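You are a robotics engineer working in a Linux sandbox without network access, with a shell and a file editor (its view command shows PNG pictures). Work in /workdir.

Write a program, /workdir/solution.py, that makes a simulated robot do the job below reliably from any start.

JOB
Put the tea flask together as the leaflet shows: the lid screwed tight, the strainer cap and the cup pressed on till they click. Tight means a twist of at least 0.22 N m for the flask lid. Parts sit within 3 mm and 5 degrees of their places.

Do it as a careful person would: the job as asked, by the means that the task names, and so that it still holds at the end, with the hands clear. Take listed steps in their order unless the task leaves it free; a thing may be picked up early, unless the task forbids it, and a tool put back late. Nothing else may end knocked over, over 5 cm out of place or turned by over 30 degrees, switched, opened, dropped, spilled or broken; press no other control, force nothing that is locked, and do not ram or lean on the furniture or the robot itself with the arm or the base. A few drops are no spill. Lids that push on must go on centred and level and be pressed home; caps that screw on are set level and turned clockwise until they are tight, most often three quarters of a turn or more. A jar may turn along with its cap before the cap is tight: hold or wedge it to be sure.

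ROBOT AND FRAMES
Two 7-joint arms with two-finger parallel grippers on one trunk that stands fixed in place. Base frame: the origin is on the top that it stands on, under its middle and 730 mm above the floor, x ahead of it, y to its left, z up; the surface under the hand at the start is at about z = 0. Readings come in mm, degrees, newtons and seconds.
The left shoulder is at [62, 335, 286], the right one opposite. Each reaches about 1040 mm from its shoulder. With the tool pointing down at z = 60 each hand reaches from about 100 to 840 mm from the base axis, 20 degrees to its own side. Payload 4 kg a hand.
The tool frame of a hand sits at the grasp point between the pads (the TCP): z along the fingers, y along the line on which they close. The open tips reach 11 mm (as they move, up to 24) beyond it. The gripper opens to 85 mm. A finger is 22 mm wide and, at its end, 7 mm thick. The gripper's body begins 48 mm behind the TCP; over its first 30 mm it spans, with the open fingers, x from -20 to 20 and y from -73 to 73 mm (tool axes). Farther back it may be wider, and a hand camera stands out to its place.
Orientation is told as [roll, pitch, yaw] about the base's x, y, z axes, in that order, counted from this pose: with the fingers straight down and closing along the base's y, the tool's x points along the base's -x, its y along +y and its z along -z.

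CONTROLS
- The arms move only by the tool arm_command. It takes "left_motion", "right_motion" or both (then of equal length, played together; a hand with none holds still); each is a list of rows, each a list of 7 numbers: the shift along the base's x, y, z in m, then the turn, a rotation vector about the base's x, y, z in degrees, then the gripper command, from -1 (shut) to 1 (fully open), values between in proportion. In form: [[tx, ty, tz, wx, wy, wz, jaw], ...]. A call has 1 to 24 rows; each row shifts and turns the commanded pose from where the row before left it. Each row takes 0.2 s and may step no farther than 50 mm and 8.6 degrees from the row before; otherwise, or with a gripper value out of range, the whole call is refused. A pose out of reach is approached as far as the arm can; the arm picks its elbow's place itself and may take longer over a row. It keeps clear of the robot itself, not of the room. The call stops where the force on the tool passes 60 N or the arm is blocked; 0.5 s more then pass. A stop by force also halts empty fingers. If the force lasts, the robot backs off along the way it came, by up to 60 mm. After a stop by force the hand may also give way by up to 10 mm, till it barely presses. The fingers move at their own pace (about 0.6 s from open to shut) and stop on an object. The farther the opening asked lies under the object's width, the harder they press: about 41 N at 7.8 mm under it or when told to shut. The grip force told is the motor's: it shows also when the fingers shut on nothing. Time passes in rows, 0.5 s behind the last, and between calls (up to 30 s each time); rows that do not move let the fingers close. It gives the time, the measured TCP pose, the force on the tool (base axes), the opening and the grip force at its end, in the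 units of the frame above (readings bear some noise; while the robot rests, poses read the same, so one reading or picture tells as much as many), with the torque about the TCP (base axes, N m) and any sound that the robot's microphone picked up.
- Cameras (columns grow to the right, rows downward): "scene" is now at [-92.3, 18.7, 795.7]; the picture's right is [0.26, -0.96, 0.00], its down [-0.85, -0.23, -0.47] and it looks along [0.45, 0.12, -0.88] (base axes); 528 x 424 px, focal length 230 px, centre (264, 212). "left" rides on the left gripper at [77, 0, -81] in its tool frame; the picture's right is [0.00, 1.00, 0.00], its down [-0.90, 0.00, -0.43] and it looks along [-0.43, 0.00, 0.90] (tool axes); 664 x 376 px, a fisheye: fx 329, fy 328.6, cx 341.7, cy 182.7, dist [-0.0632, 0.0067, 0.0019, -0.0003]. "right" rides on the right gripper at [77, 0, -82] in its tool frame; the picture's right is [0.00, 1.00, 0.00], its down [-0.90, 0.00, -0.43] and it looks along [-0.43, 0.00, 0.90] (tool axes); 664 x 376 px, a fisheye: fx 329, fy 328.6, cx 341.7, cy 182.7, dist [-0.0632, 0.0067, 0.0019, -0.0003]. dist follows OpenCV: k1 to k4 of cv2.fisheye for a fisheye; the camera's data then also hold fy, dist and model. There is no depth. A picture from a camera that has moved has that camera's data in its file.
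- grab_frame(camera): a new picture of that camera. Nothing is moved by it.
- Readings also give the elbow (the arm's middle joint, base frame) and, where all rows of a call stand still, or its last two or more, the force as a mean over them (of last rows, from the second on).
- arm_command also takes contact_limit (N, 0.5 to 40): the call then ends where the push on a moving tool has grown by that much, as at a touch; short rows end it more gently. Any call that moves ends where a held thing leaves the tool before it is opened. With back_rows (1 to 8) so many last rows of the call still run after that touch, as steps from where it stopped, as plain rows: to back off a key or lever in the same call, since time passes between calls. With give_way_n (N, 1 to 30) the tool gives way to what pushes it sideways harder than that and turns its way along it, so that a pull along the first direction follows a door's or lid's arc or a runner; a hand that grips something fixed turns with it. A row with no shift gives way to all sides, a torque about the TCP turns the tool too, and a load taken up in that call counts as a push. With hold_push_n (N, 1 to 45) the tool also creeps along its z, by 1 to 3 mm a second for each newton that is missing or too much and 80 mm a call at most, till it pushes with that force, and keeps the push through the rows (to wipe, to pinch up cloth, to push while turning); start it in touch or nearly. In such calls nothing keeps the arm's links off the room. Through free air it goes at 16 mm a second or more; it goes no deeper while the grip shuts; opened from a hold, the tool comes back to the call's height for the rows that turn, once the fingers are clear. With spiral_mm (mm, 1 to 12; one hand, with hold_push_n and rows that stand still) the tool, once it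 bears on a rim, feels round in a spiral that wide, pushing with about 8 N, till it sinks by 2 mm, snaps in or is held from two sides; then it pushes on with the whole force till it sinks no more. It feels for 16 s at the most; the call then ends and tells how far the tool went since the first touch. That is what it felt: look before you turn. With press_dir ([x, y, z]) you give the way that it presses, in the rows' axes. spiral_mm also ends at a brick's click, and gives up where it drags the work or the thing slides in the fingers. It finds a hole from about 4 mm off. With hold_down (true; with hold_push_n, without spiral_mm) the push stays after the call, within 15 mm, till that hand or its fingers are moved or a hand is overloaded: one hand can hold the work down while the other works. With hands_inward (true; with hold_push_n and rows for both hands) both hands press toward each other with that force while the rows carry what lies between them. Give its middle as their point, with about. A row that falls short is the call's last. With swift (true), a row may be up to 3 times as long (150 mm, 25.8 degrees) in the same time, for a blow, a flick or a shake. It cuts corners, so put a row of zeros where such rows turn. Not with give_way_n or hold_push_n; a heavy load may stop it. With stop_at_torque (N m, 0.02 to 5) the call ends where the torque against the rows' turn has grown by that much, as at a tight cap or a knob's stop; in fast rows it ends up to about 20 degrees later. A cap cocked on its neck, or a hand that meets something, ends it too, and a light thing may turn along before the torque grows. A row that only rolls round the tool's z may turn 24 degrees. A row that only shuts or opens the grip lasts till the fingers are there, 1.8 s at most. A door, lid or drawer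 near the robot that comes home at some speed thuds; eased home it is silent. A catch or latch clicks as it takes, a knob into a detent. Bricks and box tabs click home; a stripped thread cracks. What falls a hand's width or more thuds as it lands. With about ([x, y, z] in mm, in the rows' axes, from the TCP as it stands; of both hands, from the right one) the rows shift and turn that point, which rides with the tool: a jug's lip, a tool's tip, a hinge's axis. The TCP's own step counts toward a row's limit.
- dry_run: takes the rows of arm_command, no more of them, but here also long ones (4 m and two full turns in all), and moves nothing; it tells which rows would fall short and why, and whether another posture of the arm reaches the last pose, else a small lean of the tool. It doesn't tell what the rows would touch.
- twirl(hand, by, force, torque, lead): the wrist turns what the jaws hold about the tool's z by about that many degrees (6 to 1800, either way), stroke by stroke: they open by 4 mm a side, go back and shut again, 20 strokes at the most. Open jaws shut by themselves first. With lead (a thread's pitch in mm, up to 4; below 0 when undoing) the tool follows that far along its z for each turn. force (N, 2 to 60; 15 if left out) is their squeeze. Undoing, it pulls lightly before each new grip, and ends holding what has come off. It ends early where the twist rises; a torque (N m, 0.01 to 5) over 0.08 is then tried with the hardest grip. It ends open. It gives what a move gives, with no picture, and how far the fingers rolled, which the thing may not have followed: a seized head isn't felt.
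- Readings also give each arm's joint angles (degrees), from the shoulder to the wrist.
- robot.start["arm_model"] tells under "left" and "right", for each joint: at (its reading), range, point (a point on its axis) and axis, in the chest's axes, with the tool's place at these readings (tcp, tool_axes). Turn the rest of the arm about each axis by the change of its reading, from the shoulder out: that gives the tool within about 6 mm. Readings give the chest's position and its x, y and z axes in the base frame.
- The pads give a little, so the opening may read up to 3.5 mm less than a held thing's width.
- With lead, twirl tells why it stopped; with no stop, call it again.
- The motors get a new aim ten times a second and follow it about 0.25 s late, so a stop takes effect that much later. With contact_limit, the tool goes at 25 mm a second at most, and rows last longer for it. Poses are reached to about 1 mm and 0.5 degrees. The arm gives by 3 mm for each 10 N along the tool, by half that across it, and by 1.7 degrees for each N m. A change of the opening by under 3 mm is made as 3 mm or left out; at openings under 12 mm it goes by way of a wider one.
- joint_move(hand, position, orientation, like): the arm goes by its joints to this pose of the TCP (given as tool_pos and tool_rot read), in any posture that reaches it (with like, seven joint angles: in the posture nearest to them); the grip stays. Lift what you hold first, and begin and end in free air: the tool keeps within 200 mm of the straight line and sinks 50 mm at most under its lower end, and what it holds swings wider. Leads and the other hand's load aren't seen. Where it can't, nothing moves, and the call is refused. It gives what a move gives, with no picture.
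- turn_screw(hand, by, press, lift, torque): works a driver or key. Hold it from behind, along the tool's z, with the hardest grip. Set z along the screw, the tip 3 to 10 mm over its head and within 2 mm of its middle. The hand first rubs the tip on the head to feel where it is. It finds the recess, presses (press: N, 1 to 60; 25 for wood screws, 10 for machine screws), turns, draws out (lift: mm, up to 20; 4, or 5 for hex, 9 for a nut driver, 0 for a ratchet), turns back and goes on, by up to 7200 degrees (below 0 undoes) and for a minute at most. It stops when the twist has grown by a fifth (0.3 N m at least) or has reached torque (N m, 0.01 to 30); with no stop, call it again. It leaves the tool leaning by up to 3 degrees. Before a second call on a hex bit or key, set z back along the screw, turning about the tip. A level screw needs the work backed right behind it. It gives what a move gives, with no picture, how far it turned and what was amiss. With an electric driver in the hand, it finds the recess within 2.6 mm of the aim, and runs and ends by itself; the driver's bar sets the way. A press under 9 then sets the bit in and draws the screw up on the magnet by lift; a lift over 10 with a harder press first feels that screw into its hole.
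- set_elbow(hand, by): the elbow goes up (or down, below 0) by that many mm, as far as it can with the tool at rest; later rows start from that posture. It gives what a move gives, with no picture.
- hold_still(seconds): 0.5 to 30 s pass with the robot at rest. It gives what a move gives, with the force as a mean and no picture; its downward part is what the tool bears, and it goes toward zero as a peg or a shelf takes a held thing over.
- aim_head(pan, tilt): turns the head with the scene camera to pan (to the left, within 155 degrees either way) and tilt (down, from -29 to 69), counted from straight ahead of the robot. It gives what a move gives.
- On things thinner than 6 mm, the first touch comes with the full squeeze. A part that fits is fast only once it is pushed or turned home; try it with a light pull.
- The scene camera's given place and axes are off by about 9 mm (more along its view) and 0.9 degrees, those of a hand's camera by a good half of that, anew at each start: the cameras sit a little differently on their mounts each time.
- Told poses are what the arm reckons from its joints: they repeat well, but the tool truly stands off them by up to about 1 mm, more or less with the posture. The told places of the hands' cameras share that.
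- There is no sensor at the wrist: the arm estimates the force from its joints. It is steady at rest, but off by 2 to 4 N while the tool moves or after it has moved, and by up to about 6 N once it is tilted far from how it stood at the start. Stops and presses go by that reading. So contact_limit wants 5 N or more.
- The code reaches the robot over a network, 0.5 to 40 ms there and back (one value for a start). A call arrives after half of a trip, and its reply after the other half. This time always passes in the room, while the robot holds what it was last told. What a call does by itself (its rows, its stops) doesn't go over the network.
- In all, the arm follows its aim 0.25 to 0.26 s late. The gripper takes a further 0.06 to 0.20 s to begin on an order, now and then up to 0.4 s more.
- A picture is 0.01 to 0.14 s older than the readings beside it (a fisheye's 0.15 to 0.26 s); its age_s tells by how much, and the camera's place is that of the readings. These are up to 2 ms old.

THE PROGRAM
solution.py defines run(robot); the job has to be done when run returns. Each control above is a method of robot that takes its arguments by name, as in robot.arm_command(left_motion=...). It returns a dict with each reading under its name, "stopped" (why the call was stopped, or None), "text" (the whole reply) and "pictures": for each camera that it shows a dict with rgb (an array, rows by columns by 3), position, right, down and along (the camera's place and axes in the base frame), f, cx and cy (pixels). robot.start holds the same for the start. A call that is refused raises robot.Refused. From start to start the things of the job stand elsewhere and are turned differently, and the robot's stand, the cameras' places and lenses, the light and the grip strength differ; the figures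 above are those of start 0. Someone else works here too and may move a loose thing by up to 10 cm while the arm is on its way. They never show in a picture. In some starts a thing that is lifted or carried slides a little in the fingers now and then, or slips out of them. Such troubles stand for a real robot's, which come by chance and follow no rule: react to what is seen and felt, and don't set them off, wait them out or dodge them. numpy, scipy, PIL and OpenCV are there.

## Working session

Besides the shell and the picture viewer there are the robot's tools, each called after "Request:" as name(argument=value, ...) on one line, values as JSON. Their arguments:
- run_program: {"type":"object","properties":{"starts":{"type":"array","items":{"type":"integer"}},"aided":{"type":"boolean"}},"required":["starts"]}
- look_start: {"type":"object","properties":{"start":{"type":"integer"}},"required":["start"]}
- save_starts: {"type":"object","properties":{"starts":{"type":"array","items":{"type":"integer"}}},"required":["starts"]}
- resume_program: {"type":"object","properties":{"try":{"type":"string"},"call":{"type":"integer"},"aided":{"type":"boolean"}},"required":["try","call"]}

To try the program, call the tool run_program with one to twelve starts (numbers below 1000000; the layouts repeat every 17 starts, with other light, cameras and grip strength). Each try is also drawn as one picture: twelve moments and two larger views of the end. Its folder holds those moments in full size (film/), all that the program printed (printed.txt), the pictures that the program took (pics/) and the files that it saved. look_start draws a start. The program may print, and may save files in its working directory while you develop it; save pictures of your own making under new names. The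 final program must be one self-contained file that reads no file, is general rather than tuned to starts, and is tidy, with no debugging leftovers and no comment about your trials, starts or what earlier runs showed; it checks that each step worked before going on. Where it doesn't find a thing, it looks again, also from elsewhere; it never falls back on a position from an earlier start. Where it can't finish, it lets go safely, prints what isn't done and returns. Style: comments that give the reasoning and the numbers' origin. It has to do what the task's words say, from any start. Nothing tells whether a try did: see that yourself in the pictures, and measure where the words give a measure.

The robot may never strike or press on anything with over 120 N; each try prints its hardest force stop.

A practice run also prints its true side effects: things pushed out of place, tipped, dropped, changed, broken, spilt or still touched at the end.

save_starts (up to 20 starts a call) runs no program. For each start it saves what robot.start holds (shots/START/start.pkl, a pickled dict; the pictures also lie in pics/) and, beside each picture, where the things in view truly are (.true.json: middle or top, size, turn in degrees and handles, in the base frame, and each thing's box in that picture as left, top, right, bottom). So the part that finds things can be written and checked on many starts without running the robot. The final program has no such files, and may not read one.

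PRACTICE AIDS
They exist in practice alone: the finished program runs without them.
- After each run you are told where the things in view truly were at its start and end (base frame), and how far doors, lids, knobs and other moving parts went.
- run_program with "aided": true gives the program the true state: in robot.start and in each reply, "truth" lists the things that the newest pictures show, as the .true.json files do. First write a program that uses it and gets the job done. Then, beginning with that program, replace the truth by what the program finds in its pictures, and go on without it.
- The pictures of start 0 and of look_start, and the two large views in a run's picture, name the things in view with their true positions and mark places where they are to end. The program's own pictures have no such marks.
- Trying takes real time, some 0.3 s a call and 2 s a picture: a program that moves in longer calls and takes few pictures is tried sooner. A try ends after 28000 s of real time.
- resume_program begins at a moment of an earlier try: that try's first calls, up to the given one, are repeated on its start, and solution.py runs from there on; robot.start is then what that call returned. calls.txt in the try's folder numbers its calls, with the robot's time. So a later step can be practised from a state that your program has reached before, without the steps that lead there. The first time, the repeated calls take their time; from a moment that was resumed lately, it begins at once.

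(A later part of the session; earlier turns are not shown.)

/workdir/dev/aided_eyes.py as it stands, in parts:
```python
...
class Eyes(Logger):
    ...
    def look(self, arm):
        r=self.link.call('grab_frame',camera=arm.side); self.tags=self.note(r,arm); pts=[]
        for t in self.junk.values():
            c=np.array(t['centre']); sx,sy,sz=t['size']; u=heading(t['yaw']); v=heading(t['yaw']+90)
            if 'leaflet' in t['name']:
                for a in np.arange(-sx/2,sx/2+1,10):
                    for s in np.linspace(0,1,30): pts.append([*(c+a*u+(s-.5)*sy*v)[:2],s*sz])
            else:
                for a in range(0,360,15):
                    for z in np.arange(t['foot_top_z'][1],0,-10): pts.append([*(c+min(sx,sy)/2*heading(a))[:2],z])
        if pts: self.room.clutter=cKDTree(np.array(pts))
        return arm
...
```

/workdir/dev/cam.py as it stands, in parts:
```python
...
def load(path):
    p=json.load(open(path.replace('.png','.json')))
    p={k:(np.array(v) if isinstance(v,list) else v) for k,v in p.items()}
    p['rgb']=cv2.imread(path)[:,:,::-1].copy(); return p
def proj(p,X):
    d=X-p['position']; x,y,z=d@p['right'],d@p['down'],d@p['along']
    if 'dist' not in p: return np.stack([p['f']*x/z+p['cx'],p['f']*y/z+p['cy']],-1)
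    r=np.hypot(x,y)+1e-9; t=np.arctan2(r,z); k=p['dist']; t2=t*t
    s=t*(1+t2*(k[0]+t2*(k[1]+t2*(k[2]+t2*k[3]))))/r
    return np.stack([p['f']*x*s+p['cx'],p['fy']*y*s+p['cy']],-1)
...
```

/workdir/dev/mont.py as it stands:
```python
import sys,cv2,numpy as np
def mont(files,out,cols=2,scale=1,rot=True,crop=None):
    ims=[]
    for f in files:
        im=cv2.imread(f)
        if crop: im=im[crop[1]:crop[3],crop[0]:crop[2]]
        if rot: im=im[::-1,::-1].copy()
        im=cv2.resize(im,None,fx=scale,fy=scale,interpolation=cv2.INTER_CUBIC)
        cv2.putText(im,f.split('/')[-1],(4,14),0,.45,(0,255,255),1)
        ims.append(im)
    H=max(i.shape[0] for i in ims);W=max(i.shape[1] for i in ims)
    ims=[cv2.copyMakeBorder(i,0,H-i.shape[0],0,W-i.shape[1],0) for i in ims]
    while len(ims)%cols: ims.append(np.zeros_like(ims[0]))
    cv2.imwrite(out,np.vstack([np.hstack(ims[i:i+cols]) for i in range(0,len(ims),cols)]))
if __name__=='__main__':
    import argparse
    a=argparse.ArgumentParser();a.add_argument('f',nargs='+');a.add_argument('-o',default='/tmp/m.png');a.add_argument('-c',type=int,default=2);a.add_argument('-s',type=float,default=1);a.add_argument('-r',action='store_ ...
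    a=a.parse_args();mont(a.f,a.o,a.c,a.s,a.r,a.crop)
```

Request:
resume_program(try="runs/022_start20", call=128, aided=true)

```text
start 20: the program ran to its end; ended at 181 s after 11 calls; force stops 0; side effects: tf cap is still touched; picture: runs/024_start20/film.png
truly, at the start (base frame, mm): tea flask middle [365.0, -121.0, 74.0], turned 173.0 degrees; seal ring middle [400.0, -44.0, 5.0], turned -170.0 degrees; tea strainer middle [281.0, -97.0, 33.0], turned 129.0 degrees; strainer cap middle [191.0, -240.0, 11.0], turned -68.0 degrees; flask lid middle [455.0, -177.0, 27.0], turned 154.0 degrees; flask cup middle [546.0, -13.0, 20.0], turned -14.0 degrees; flask leaflet middle [461.0, 182.0, 133.0], turned 0.0 degrees; tall guest glass middle [733.0, 42.0, 50.0], turned -171.0 degrees; dimpled guest glass middle [738.0, -40.0, 28.0], turned 127.0 degrees; guest cup middle [733.0, -126.0, 36.0], turned -159.0 degrees; guest cup middle [733.0, 130.0, 36.0], turned 4.0 degrees; guest cup middle [825.0, -39.0, 36.0], turned 40.0 degrees; dimpled guest glass middle [830.0, 45.0, 28.0], turned 140.0 degrees; guest cup middle [829.0, 128.0, 36.0], turned 141.0 degrees; dimpled guest glass middle [829.0, -125.0, 28.0], turned -171.0 degrees
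truly, at the end (base frame, mm): tea flask middle [365.0, -122.0, 74.0], turned 173.0 degrees; seal ring middle [365.0, -122.0, 125.0], turned -177.0 degrees; tea strainer middle [364.0, -122.0, 141.0], turned 142.0 degrees; strainer cap middle [364.0, -122.0, 181.0], turned -46.0 degrees; flask lid middle [455.0, -177.0, 27.0], turned 154.0 degrees; flask cup middle [546.0, -13.0, 20.0], turned -14.0 degrees; flask leaflet middle [461.0, 182.0, 133.0], turned 0.0 degrees; guest cup middle [733.0, -126.0, 36.0], turned -159.0 degrees; dimpled guest glass middle [738.0, -40.0, 28.0], turned 127.0 degrees; tall guest glass middle [733.0, 42.0, 50.0], turned -171.0 degrees
[('tea flask', [365.0, -121.0, 74.0], [0.0, 148.0]), ('seal ring', [366.0, -121.0, 125.0], [120.0, 130.0]), ('tea strainer', [365.0, -122.0, 126.0], [93.0, 158.0]), ('strainer cap', [364.0, -122.0, 165.0], [154.0, 175.0])] []
15.6
None
[-1.7  0.7 -3. ]
[('tea flask', [365.0, -122.0, 74.0], [0.0, 148.0]), ('seal ring', [364.0, -122.0, 125.0], [120.0, 130.0]), ('tea strainer', [364.0, -123.0, 130.0], [98.0, 163.0]), ('strainer cap', [364.0, -123.0, 170.0], [159.0, 180.0])] []
None
[-1.3  0.7 -3.6]
[('tea flask', [365.0, -122.0, 74.0], [0.0, 148.0]), ('seal ring', [365.0, -122.0, 125.0], [120.0, 130.0]), ('tea strainer', [364.0, -122.0, 136.0], [103.0, 168.0]), ('strainer cap', [364.0, -122.0, 175.0], [165.0, 186.0])] []
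None
[-1.1  0.9 -3.7]
[('tea flask', [365.0, -122.0, 74.0], [0.0, 148.0]), ('seal ring', [365.0, -122.0, 125.0], [120.0, 130.0]), ('tea strainer', [364.0, -122.0, 141.0], [109.0, 174.0]), ('strainer cap', [364.0, -122.0, 181.0], [170.0, 191.0])] []
```

```bash
cd /workdir && cp /tmp/solution_aided.py solution.py && python3 - <<'E'
import json
v=json.load(open('runs/022_start18/views.json'))
for x in v: print(x['n'],x['tag'][:2],x['part'],x['side'],[round(a) for a in x['pose']],[round(a) for a in x['cam']['position']])
E
python3 dev/mont.py runs/022_start18/v00[0-9].png runs/022_start18/v01[0-3].png -o /tmp/m.png -c 3 -s 0.9
```

```text
0 ['survey'] None left [460, -4, 372, 0, 0] [383, -4, 453]
1 ['survey'] None right [393, -489, 359, 0, 0] [316, -490, 441]
2 ['look_round', 'survey'] None left [428, 22, 400, 30, 0] [362, -17, 482]
3 ['look_round', 'survey'] None left [428, 22, 400, 140, 0] [487, -27, 482]
4 ['look_round', 'survey'] None left [428, 22, 400, 250, 0] [455, 95, 482]
5 ['look_round', 'survey'] None right [393, -489, 400, 44, 0] [338, -544, 482]
6 ['look_round', 'survey'] None right [393, -489, 400, 154, 0] [463, -523, 482]
7 ['look_round', 'survey'] None right [393, -489, 400, 264, 0] [400, -413, 482]
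8 ['look_round', 'survey'] None right [384, -100, 340, 325, 0] [322, -57, 422]
9 ['look_round', 'survey'] None right [384, -100, 340, 215, 0] [448, -55, 422]
10 ['look_round', 'survey'] None right [384, -100, 340, 105, 0] [406, -174, 421]
11 ['look_round', 'inspect'] flask right [241, -188, 248, 108, 0] [265, -262, 329]
12 ['look_round', 'inspect'] flask right [241, -188, 248, 218, 0] [302, -140, 329]
13 ['look_round', 'inspect'] flask right [241, -188, 248, 328, 0] [176, -148, 330]
14 ['look_round', 'inspect'] seal ring left [91, -91, 170, 204, 0] [163, -59, 252]
15 ['look_round', 'inspect'] seal ring left [91, -91, 170, 94, 0] [98, -168, 252]
16 ['look_round', 'inspect'] seal ring left [91, -91, 170, -16, 0] [18, -70, 252]
17 ['fetch', 'fit'] seal ring left [91, -91, 77, 64, 0] [58, -161, 158]
18 ['fetch', 'fit'] seal ring left [91, -91, 22, 64, 0] [58, -160, 104]
19 ['check_load', 'fetch'] seal ring left [91, -91, 90, 64, 0] [58, -160, 172]
20 ['check_load', 'sight_flask'] seal ring left [241, -188, 260, 199, 0] [314, -164, 343]
21 ['check_load', 'sight_flask'] seal ring left [241, -188, 260, 109, 0] [266, -261, 343]
22 ['check_load', 'sight_flask'] seal ring left [226, -146, 260, 109, 0] [252, -218, 343]
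23 ['check_load', 'set_on'] seal ring left [241, -187, 175, 109, 0] [266, -259, 257]
24 ['check_load', 'set_on'] seal ring left [241, -187, 140, 109, 0] [266, -259, 222]
25 ['set_on', 'fit'] seal ring left [241, -187, 195, 109, 0] [266, -260, 277]
26 ['look_round', 'inspect'] strainer right [611, -223, 170, 81, 0] [600, -300, 250]
27 ['look_round', 'inspect'] strainer right [611, -223, 170, 191, 0] [688, -209, 250]
28 ['look_round', 'inspect'] strainer right [611, -223, 170, 301, 0] [572, -158, 252]
29 ['fetch', 'fit'] strainer right [611, -223, 123, 191, 0] [687, -208, 205]
30 ['fetch', 'fit'] strainer right [611, -223, 68, 191, 0] [687, -209, 150]
31 ['check_load', 'fetch'] strainer right [611, -223, 136, 191, 0] [687, -209, 218]
32 ['check_load', 'sight_flask'] strainer right [241, -188, 260, 308, 0] [194, -127, 342]
33 ['check_load', 'sight_flask'] strainer right [241, -188, 260, 218, 0] [302, -141, 342]
34 ['check_load', 'sight_flask'] strainer right [206, -216, 260, 218, 0] [266, -167, 341]
35 ['check_load', 'set_on'] strainer right [241, -188, 222, 218, 0] [302, -140, 303]
36 ['check_load', 'set_on'] strainer right [241, -188, 170, 218, 0] [303, -140, 253]
37 ['set_on', 'fit'] strainer right [241, -188, 226, 218, 0] [302, -140, 308]
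38 ['look_round', 'inspect'] strainer cap right [336, 16, 170, 121, 0] [376, -49, 251]
39 ['look_round', 'inspect'] strainer cap right [336, 16, 170, 231, 0] [385, 77, 252]
40 ['look_round', 'inspect'] strainer cap right [336, 16, 170, 341, 0] [265, 41, 252]
41 ['fetch', 'fit'] strainer cap right [336, 16, 89, 231, 0] [385, 77, 170]
42 ['fetch', 'fit'] strainer cap right [336, 16, 34, 231, 0] [385, 76, 115]
43 ['check_load', 'fetch'] strainer cap right [336, 16, 102, 231, 0] [385, 77, 183]
44 ['check_load', 'sight_flask'] strainer cap right [241, -188, 260, 308, 0] [194, -126, 342]
45 ['check_load', 'sight_flask'] strainer cap right [241, -188, 260, 218, 0] [303, -140, 342]
46 ['check_load', 'sight_flask'] strainer cap right [206, -216, 260, 218, 0] [267, -168, 342]
47 ['check_load', 'set_on'] strainer cap right [241, -188, 204, 218, 0] [303, -139, 286]
48 ['check_load', 'set_on'] strainer cap right [241, -188, 192, 218, 0] [303, -139, 275]
49 ['set_on', 'fit'] strainer cap right [241, -188, 248, 218, 0] [302, -140, 329]
50 ['press', 'fit'] strainer cap right [241, -188, 248, 218, 0] [302, -140, 329]
51 ['press', 'fit'] strainer cap right [243, -186, 246, 218, 0] [304, -139, 328]
52 ['look_round', 'inspect'] lid right [466, -56, 170, 324, 0] [404, -11, 250]
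53 ['look_round', 'inspect'] lid right [466, -56, 170, 214, 0] [530, -13, 251]
54 ['look_round', 'inspect'] lid right [466, -56, 170, 104, 0] [484, -131, 251]
55 ['fetch', 'fit'] lid right [466, -56, 104, 214, 0] [530, -14, 184]
56 ['fetch', 'fit'] lid right [466, -56, 49, 214, 0] [530, -14, 130]
57 ['check_load', 'fetch'] lid right [466, -56, 117, 214, 0] [530, -13, 198]
58 ['check_load', 'sight_flask'] lid right [241, -188, 260, 308, 0] [193, -128, 341]
59 ['check_load', 'sight_flask'] lid right [241, -188, 260, 218, 0] [301, -141, 341]
60 ['check_load', 'sight_flask'] lid right [206, -216, 260, 218, 0] [265, -169, 340]
61 ['check_load', 'set_on'] lid right [242, -188, 213, 218, 0] [302, -141, 294]
62 ['check_load', 'set_on'] lid right [242, -188, 185, 218, 0] [301, -141, 267]
63 ['set_on', 'fit'] lid right [242, -188, 240, 218, 0] [302, -141, 322]
64 ['tighten', 'fit'] lid right [242, -188, 250, 308, 0] [193, -129, 332]
65 ['tighten', 'fit'] lid right [239, -189, 239, 134, 0] [294, -244, 321]
66 ['look_round', 'inspect'] cup right [562, -55, 170, 99, 0] [575, -130, 251]
67 ['look_round', 'inspect'] cup right [562, -55, 170, 209, 0] [629, -18, 252]
68 ['look_round', 'inspect'] cup right [562, -55, 170, 319, 0] [504, -6, 252]
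69 ['fetch', 'fit'] cup right [562, -55, 88, 209, 0] [630, -18, 170]
70 ['fetch', 'fit'] cup right [562, -55, 33, 209, 0] [630, -18, 115]
71 ['check_load', 'fetch'] cup right [562, -55, 101, 209, 0] [630, -18, 183]
72 ['check_load', 'sight_flask'] cup right [239, -188, 260, 308, 0] [190, -129, 342]
73 ['check_load', 'sight_flask'] cup right [239, -188, 260, 218, 0] [299, -139, 342]
74 ['check_load', 'sight_flask'] cup right [204, -216, 260, 218, 0] [263, -168, 342]
75 ['check_load', 'set_on'] cup right [239, -188, 224, 218, 0] [298, -140, 305]
76 ['check_load', 'set_on'] cup right [239, -188, 181, 218, 0] [299, -140, 263]
77 ['set_on', 'fit'] cup right [239, -188, 236, 218, 0] [298, -140, 318]
78 ['press', 'fit'] cup right [239, -188, 236, 218, 0] [298, -140, 318]
79 ['press', 'fit'] cup right [238, -188, 254, 219, 0] [298, -140, 336]
80 ['look_round'] None right [239, -188, 290, 328, 0] [175, -149, 373]
81 ['look_round'] None right [239, -188, 290, 218, 0] [302, -141, 372]
82 ['look_round'] None right [239, -188, 290, 108, 0] [264, -262, 372]
```

View /tmp/m.png

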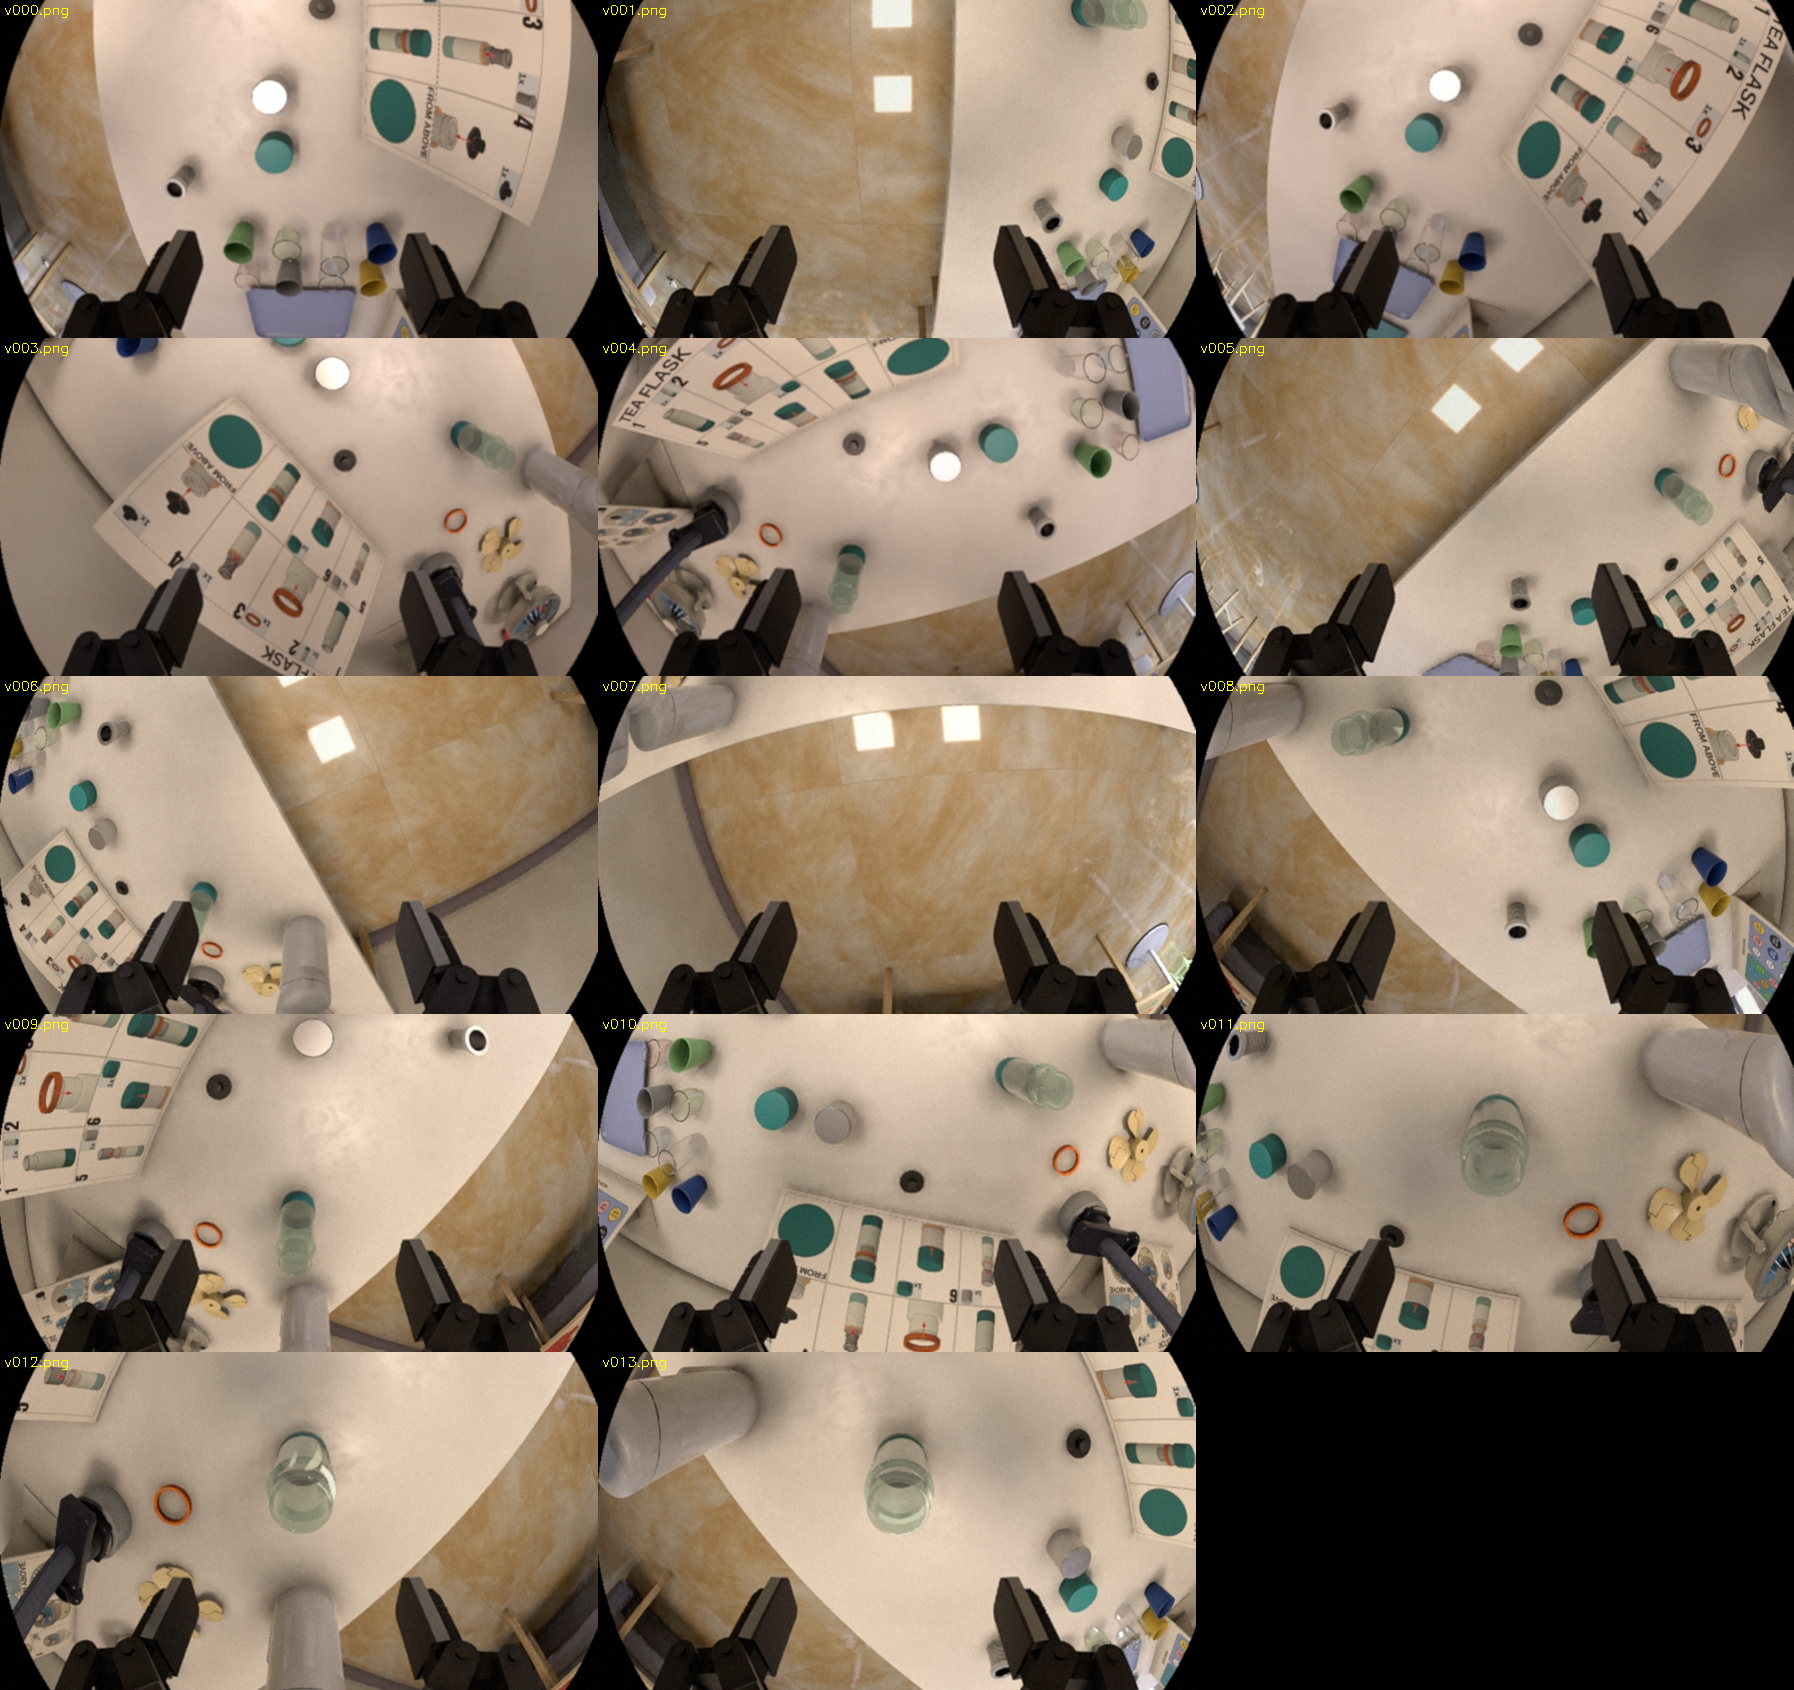

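```bash
cd /workdir && python3 dev/mont.py runs/022_start18/v01[4-9].png runs/022_start18/v02[0-9].png runs/022_start18/v03[0-7].png -o /tmp/m.png -c 6 -s 0.9 --crop 170 0 510 376;  python3 dev/mont.py runs/022_start18/v03[8-9].png runs/022_start18/v04[0-9].png runs/022_start18/v05[0-9].png runs/022_start18/v06[0-9].png runs/022_start18/v07[0-9].png -o /tmp/m2.png -c 7 -s 0.8 --crop 170 0 510 376
```

```text
(no output)
```

View /tmp/m.png

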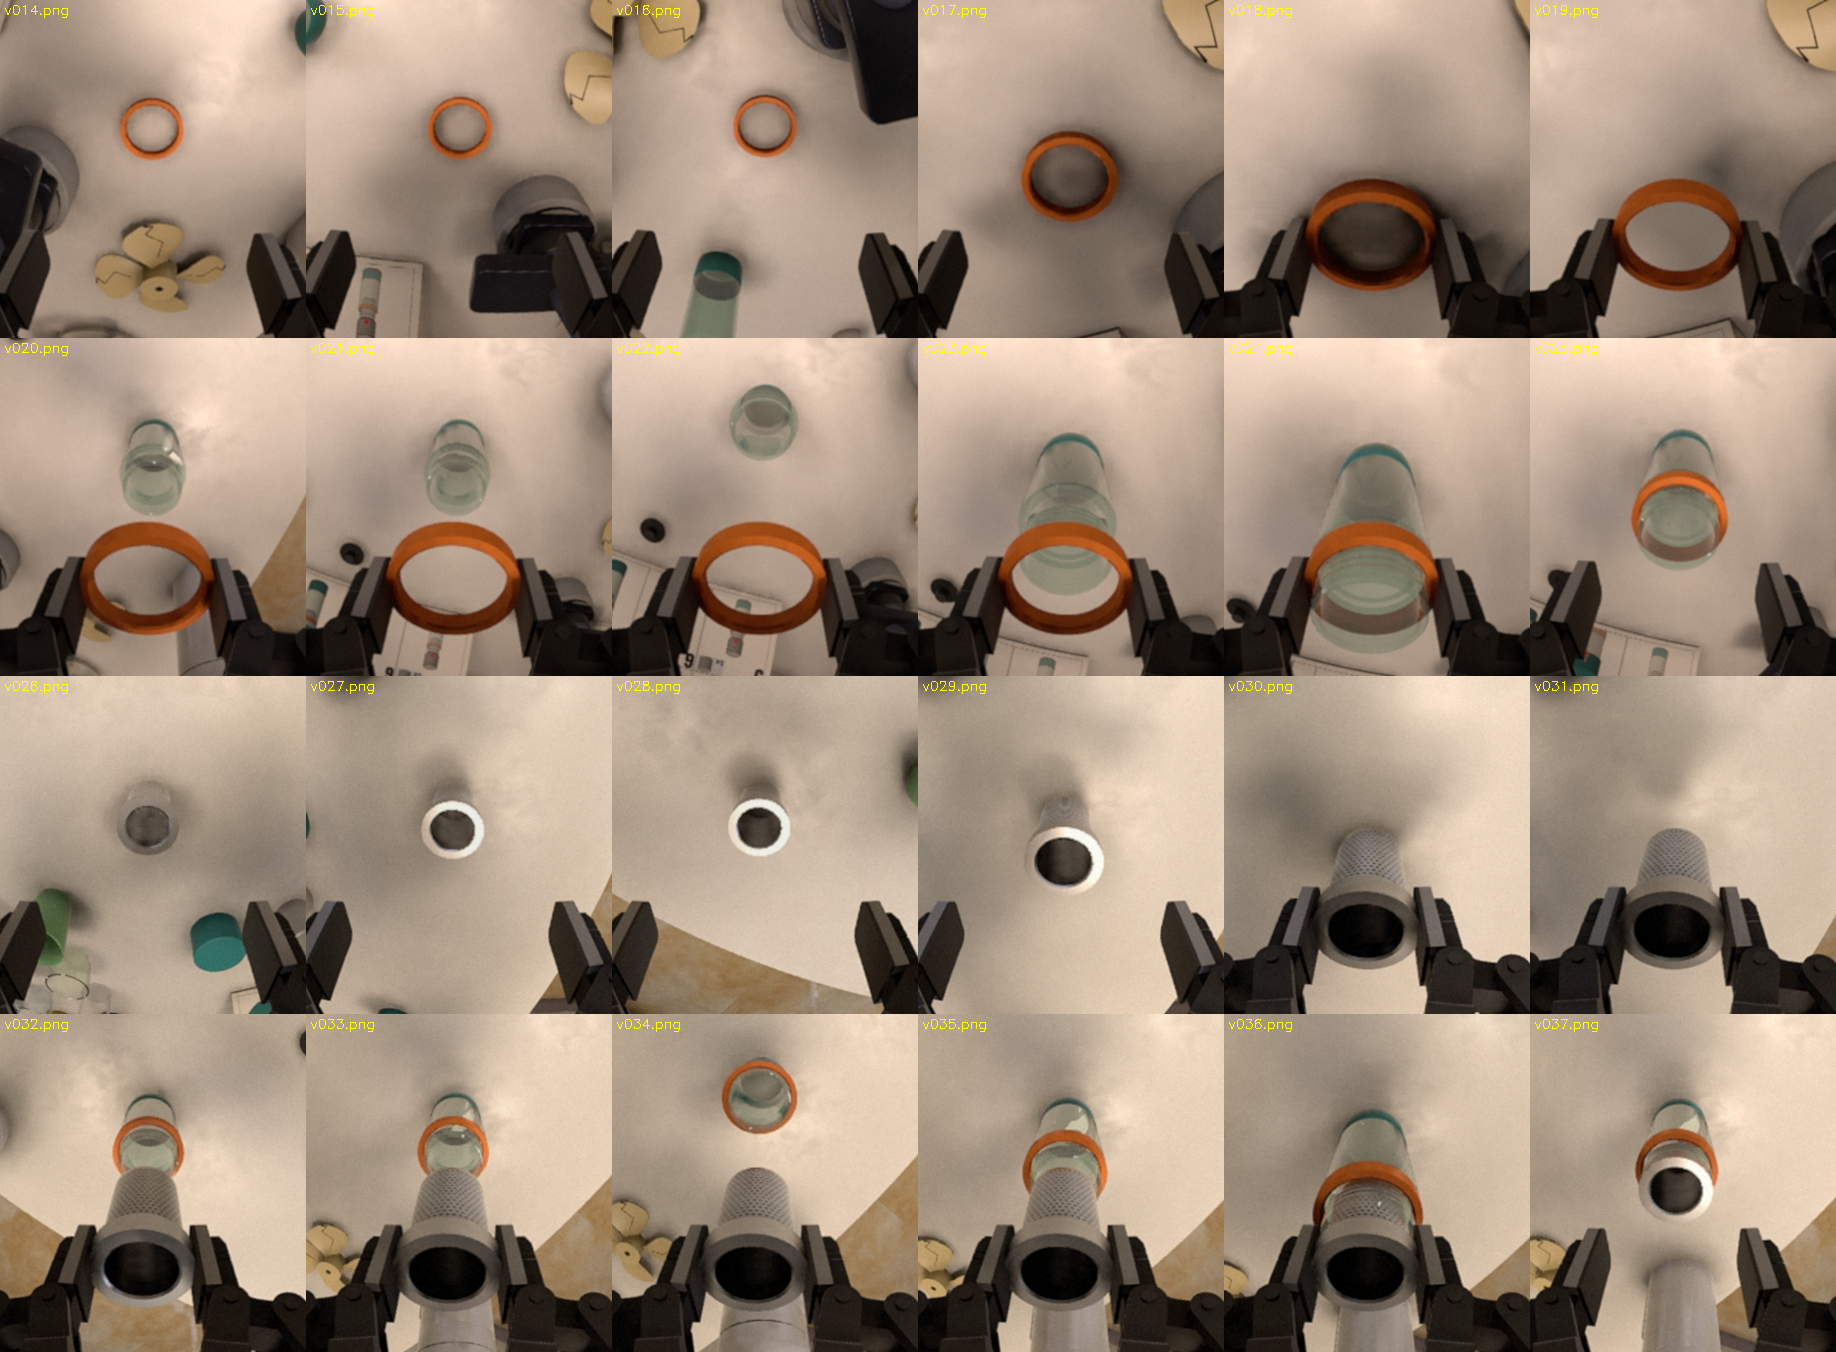

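View /tmp/m2.png

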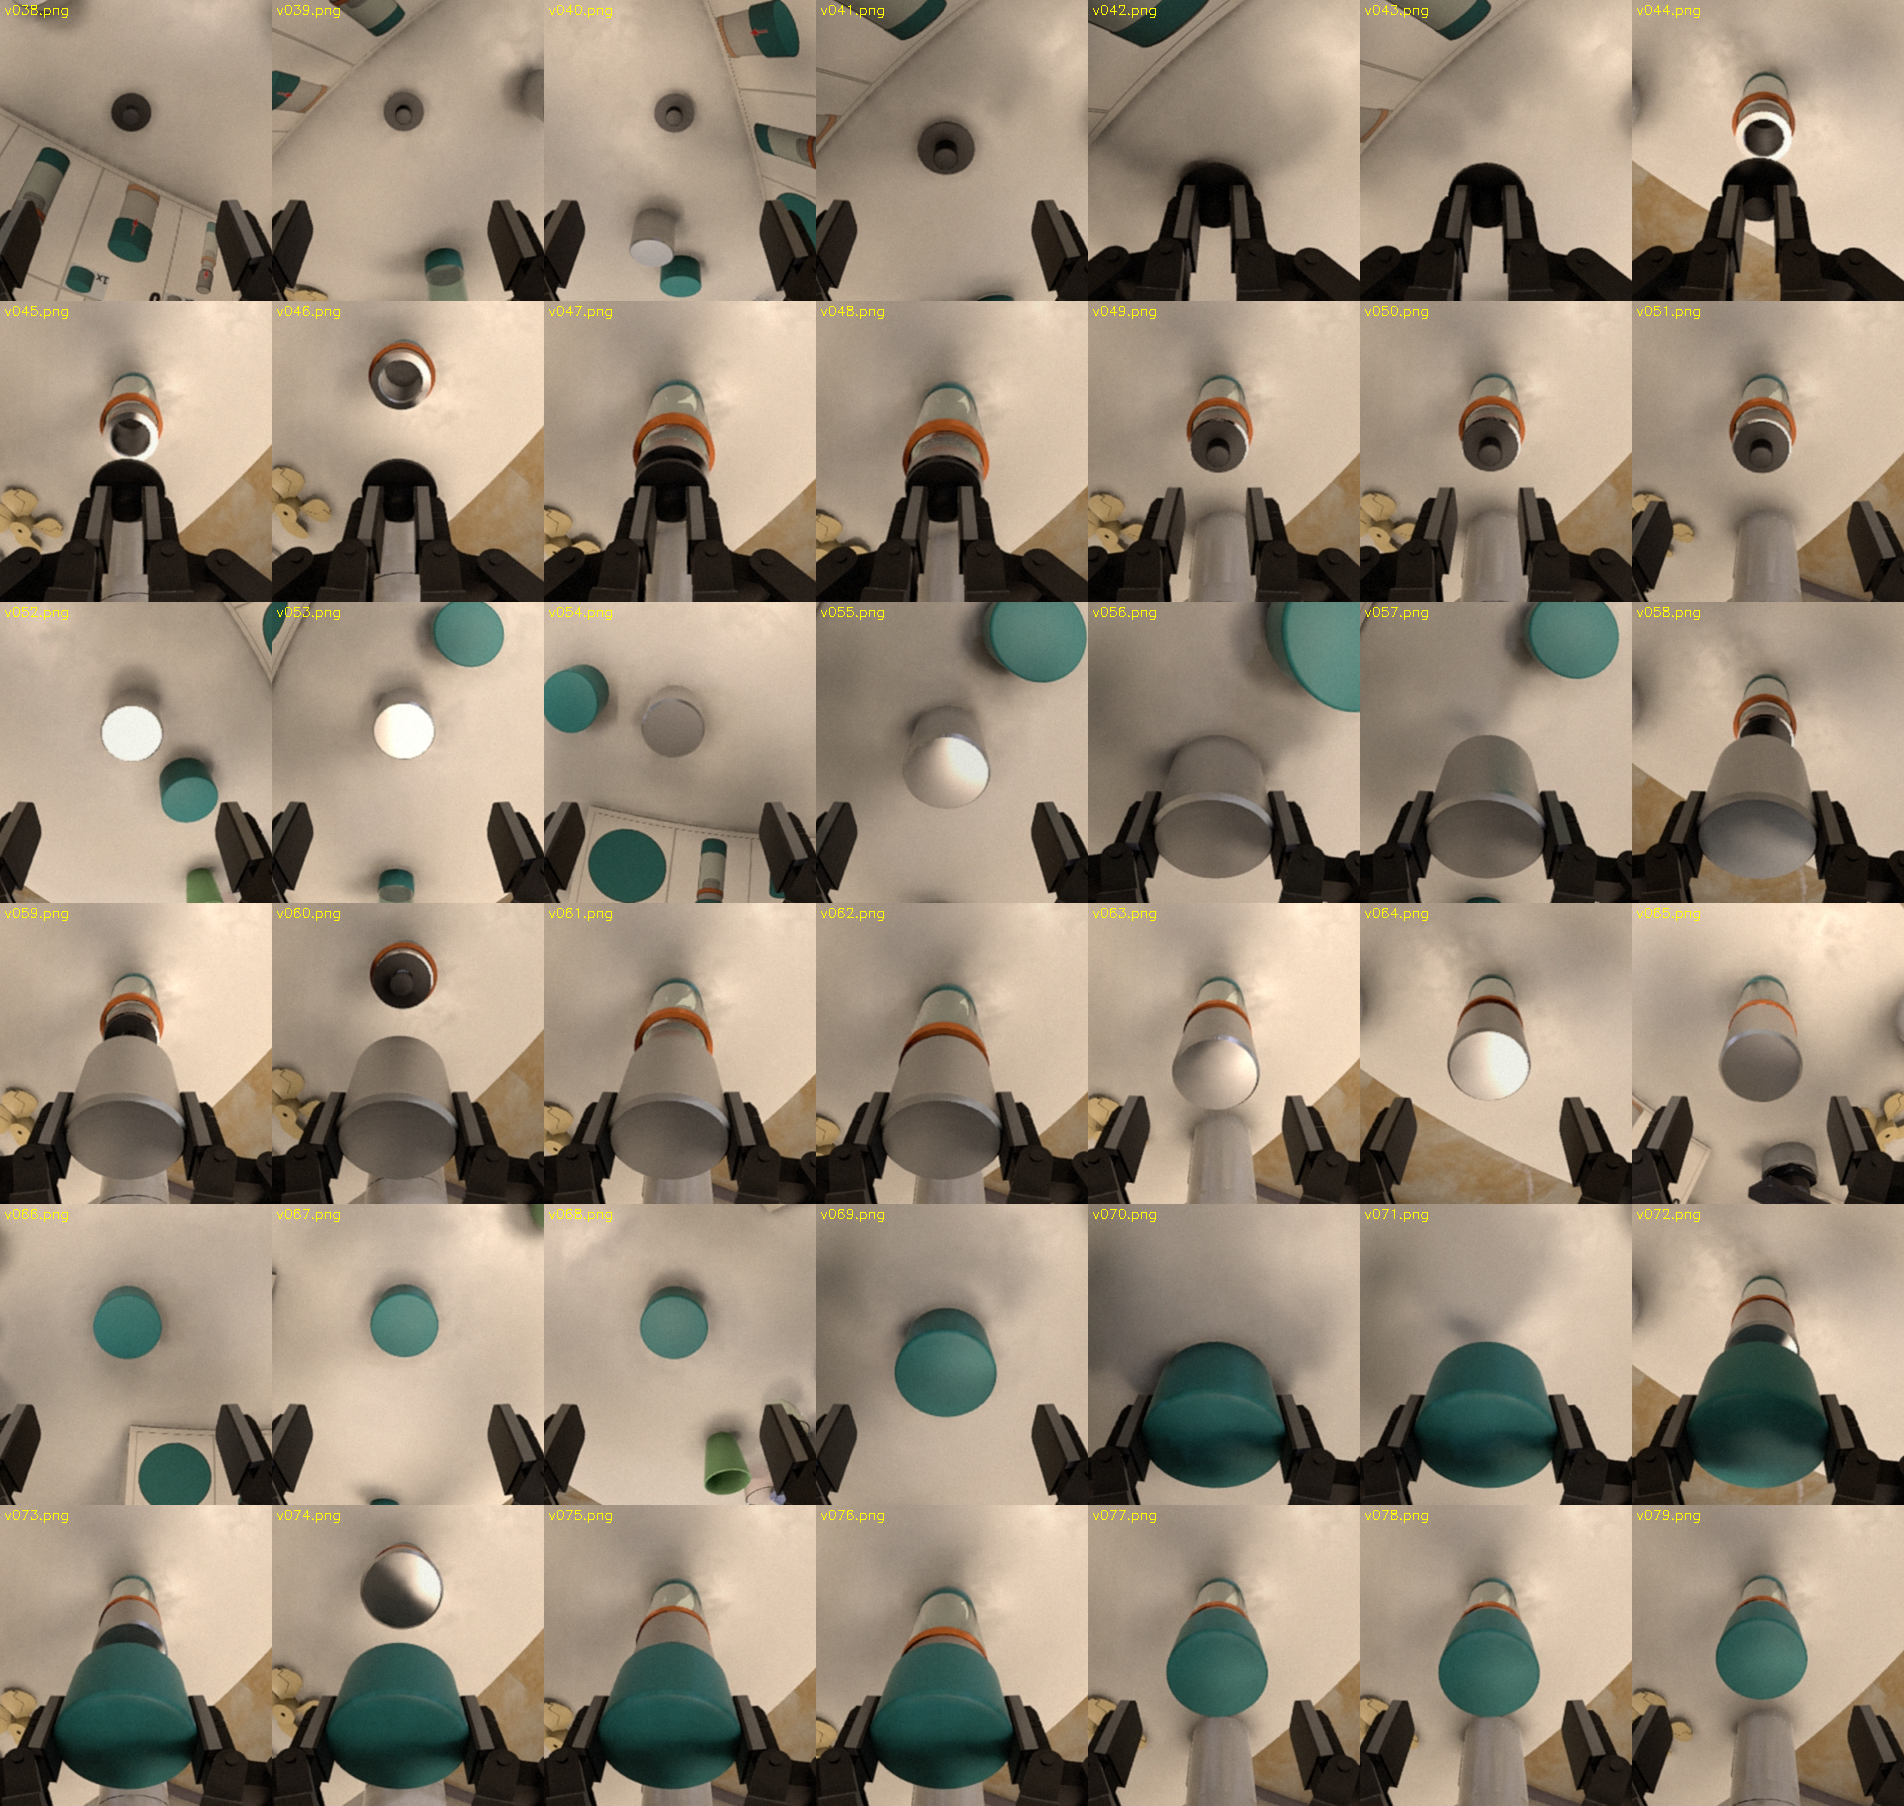

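```bash
cd /workdir && cat > dev/data.py <<'E'
import json, glob, numpy as np, cv2
LONG={'flask':'tea flask','seal ring':'seal ring','strainer':'tea strainer','strainer cap':'strainer cap','lid':'flask lid','cup':'flask cup'}
def runs(pat='runs/02[0-2]_*'): return [d for d in sorted(glob.glob('/workdir/'+pat)) if glob.glob(d+'/views.json')]
def views(d):
    V=json.load(open(d+'/views.json'))
    for v in V:
        v['dir']=d; v['T']={}
        for t in v['truth']: v['T'].setdefault(t['name'],t)
    return V
def pic(v):
    p={k:(np.array(x) if isinstance(x,list) else x) for k,x in v['cam'].items()}
    p['rgb']=cv2.imread(f"{v['dir']}/v{v['n']:03d}.png")[:,:,::-1].copy(); return p
def grid(ims,cols):
    H=max(i.shape[0] for i in ims);W=max(i.shape[1] for i in ims)
    ims=[cv2.copyMakeBorder(i,0,H-i.shape[0],0,W-i.shape[1],0) for i in ims]
    while len(ims)%cols: ims.append(np.zeros_like(ims[0]))
    return np.vstack([np.hstack(ims[i:i+cols]) for i in range(0,len(ims),cols)])
E
cat > /tmp/g.py <<'E'
import sys; sys.path.insert(0,'/workdir/dev')
from data import *; from cam import proj
def patch(p,c,z,h=50,s=1.0):
    A,B=np.meshgrid(np.arange(-h,h,1/s),np.arange(-h,h,1/s))
    uv=proj(p,np.stack([c[0]+A,c[1]-B,z+0*A],-1)).astype(np.float32)
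    return cv2.remap(p['rgb'][:,:,::-1],uv[...,0],uv[...,1],cv2.INTER_CUBIC)
name,z,out=sys.argv[1],float(sys.argv[2]),sys.argv[3]
rows=[]
for d in runs():
    V=views(d); ims=[]
    if len(V)<60: continue
    for v in V:
        if name in v['T'] and v['T'][name]['foot_top_z'][0]<2 and (v['n']<11 or (v['part'] and LONG[v['part']]==name and v['tag'][0] in('look_round','fetch'))):
            ims.append(patch(pic(v),v['T'][name]['centre'],z,50,1.3))
    ims=ims[-14:]; ims=[np.zeros_like(ims[0])]*(14-len(ims))+ims; rows+=ims
cv2.imwrite(out,grid(rows,14))
E
python3 /tmp/g.py 'flask lid' 53 /tmp/m.png; python3 /tmp/g.py 'tea strainer' 65 /tmp/m2.png
```

```text
(no output)
```

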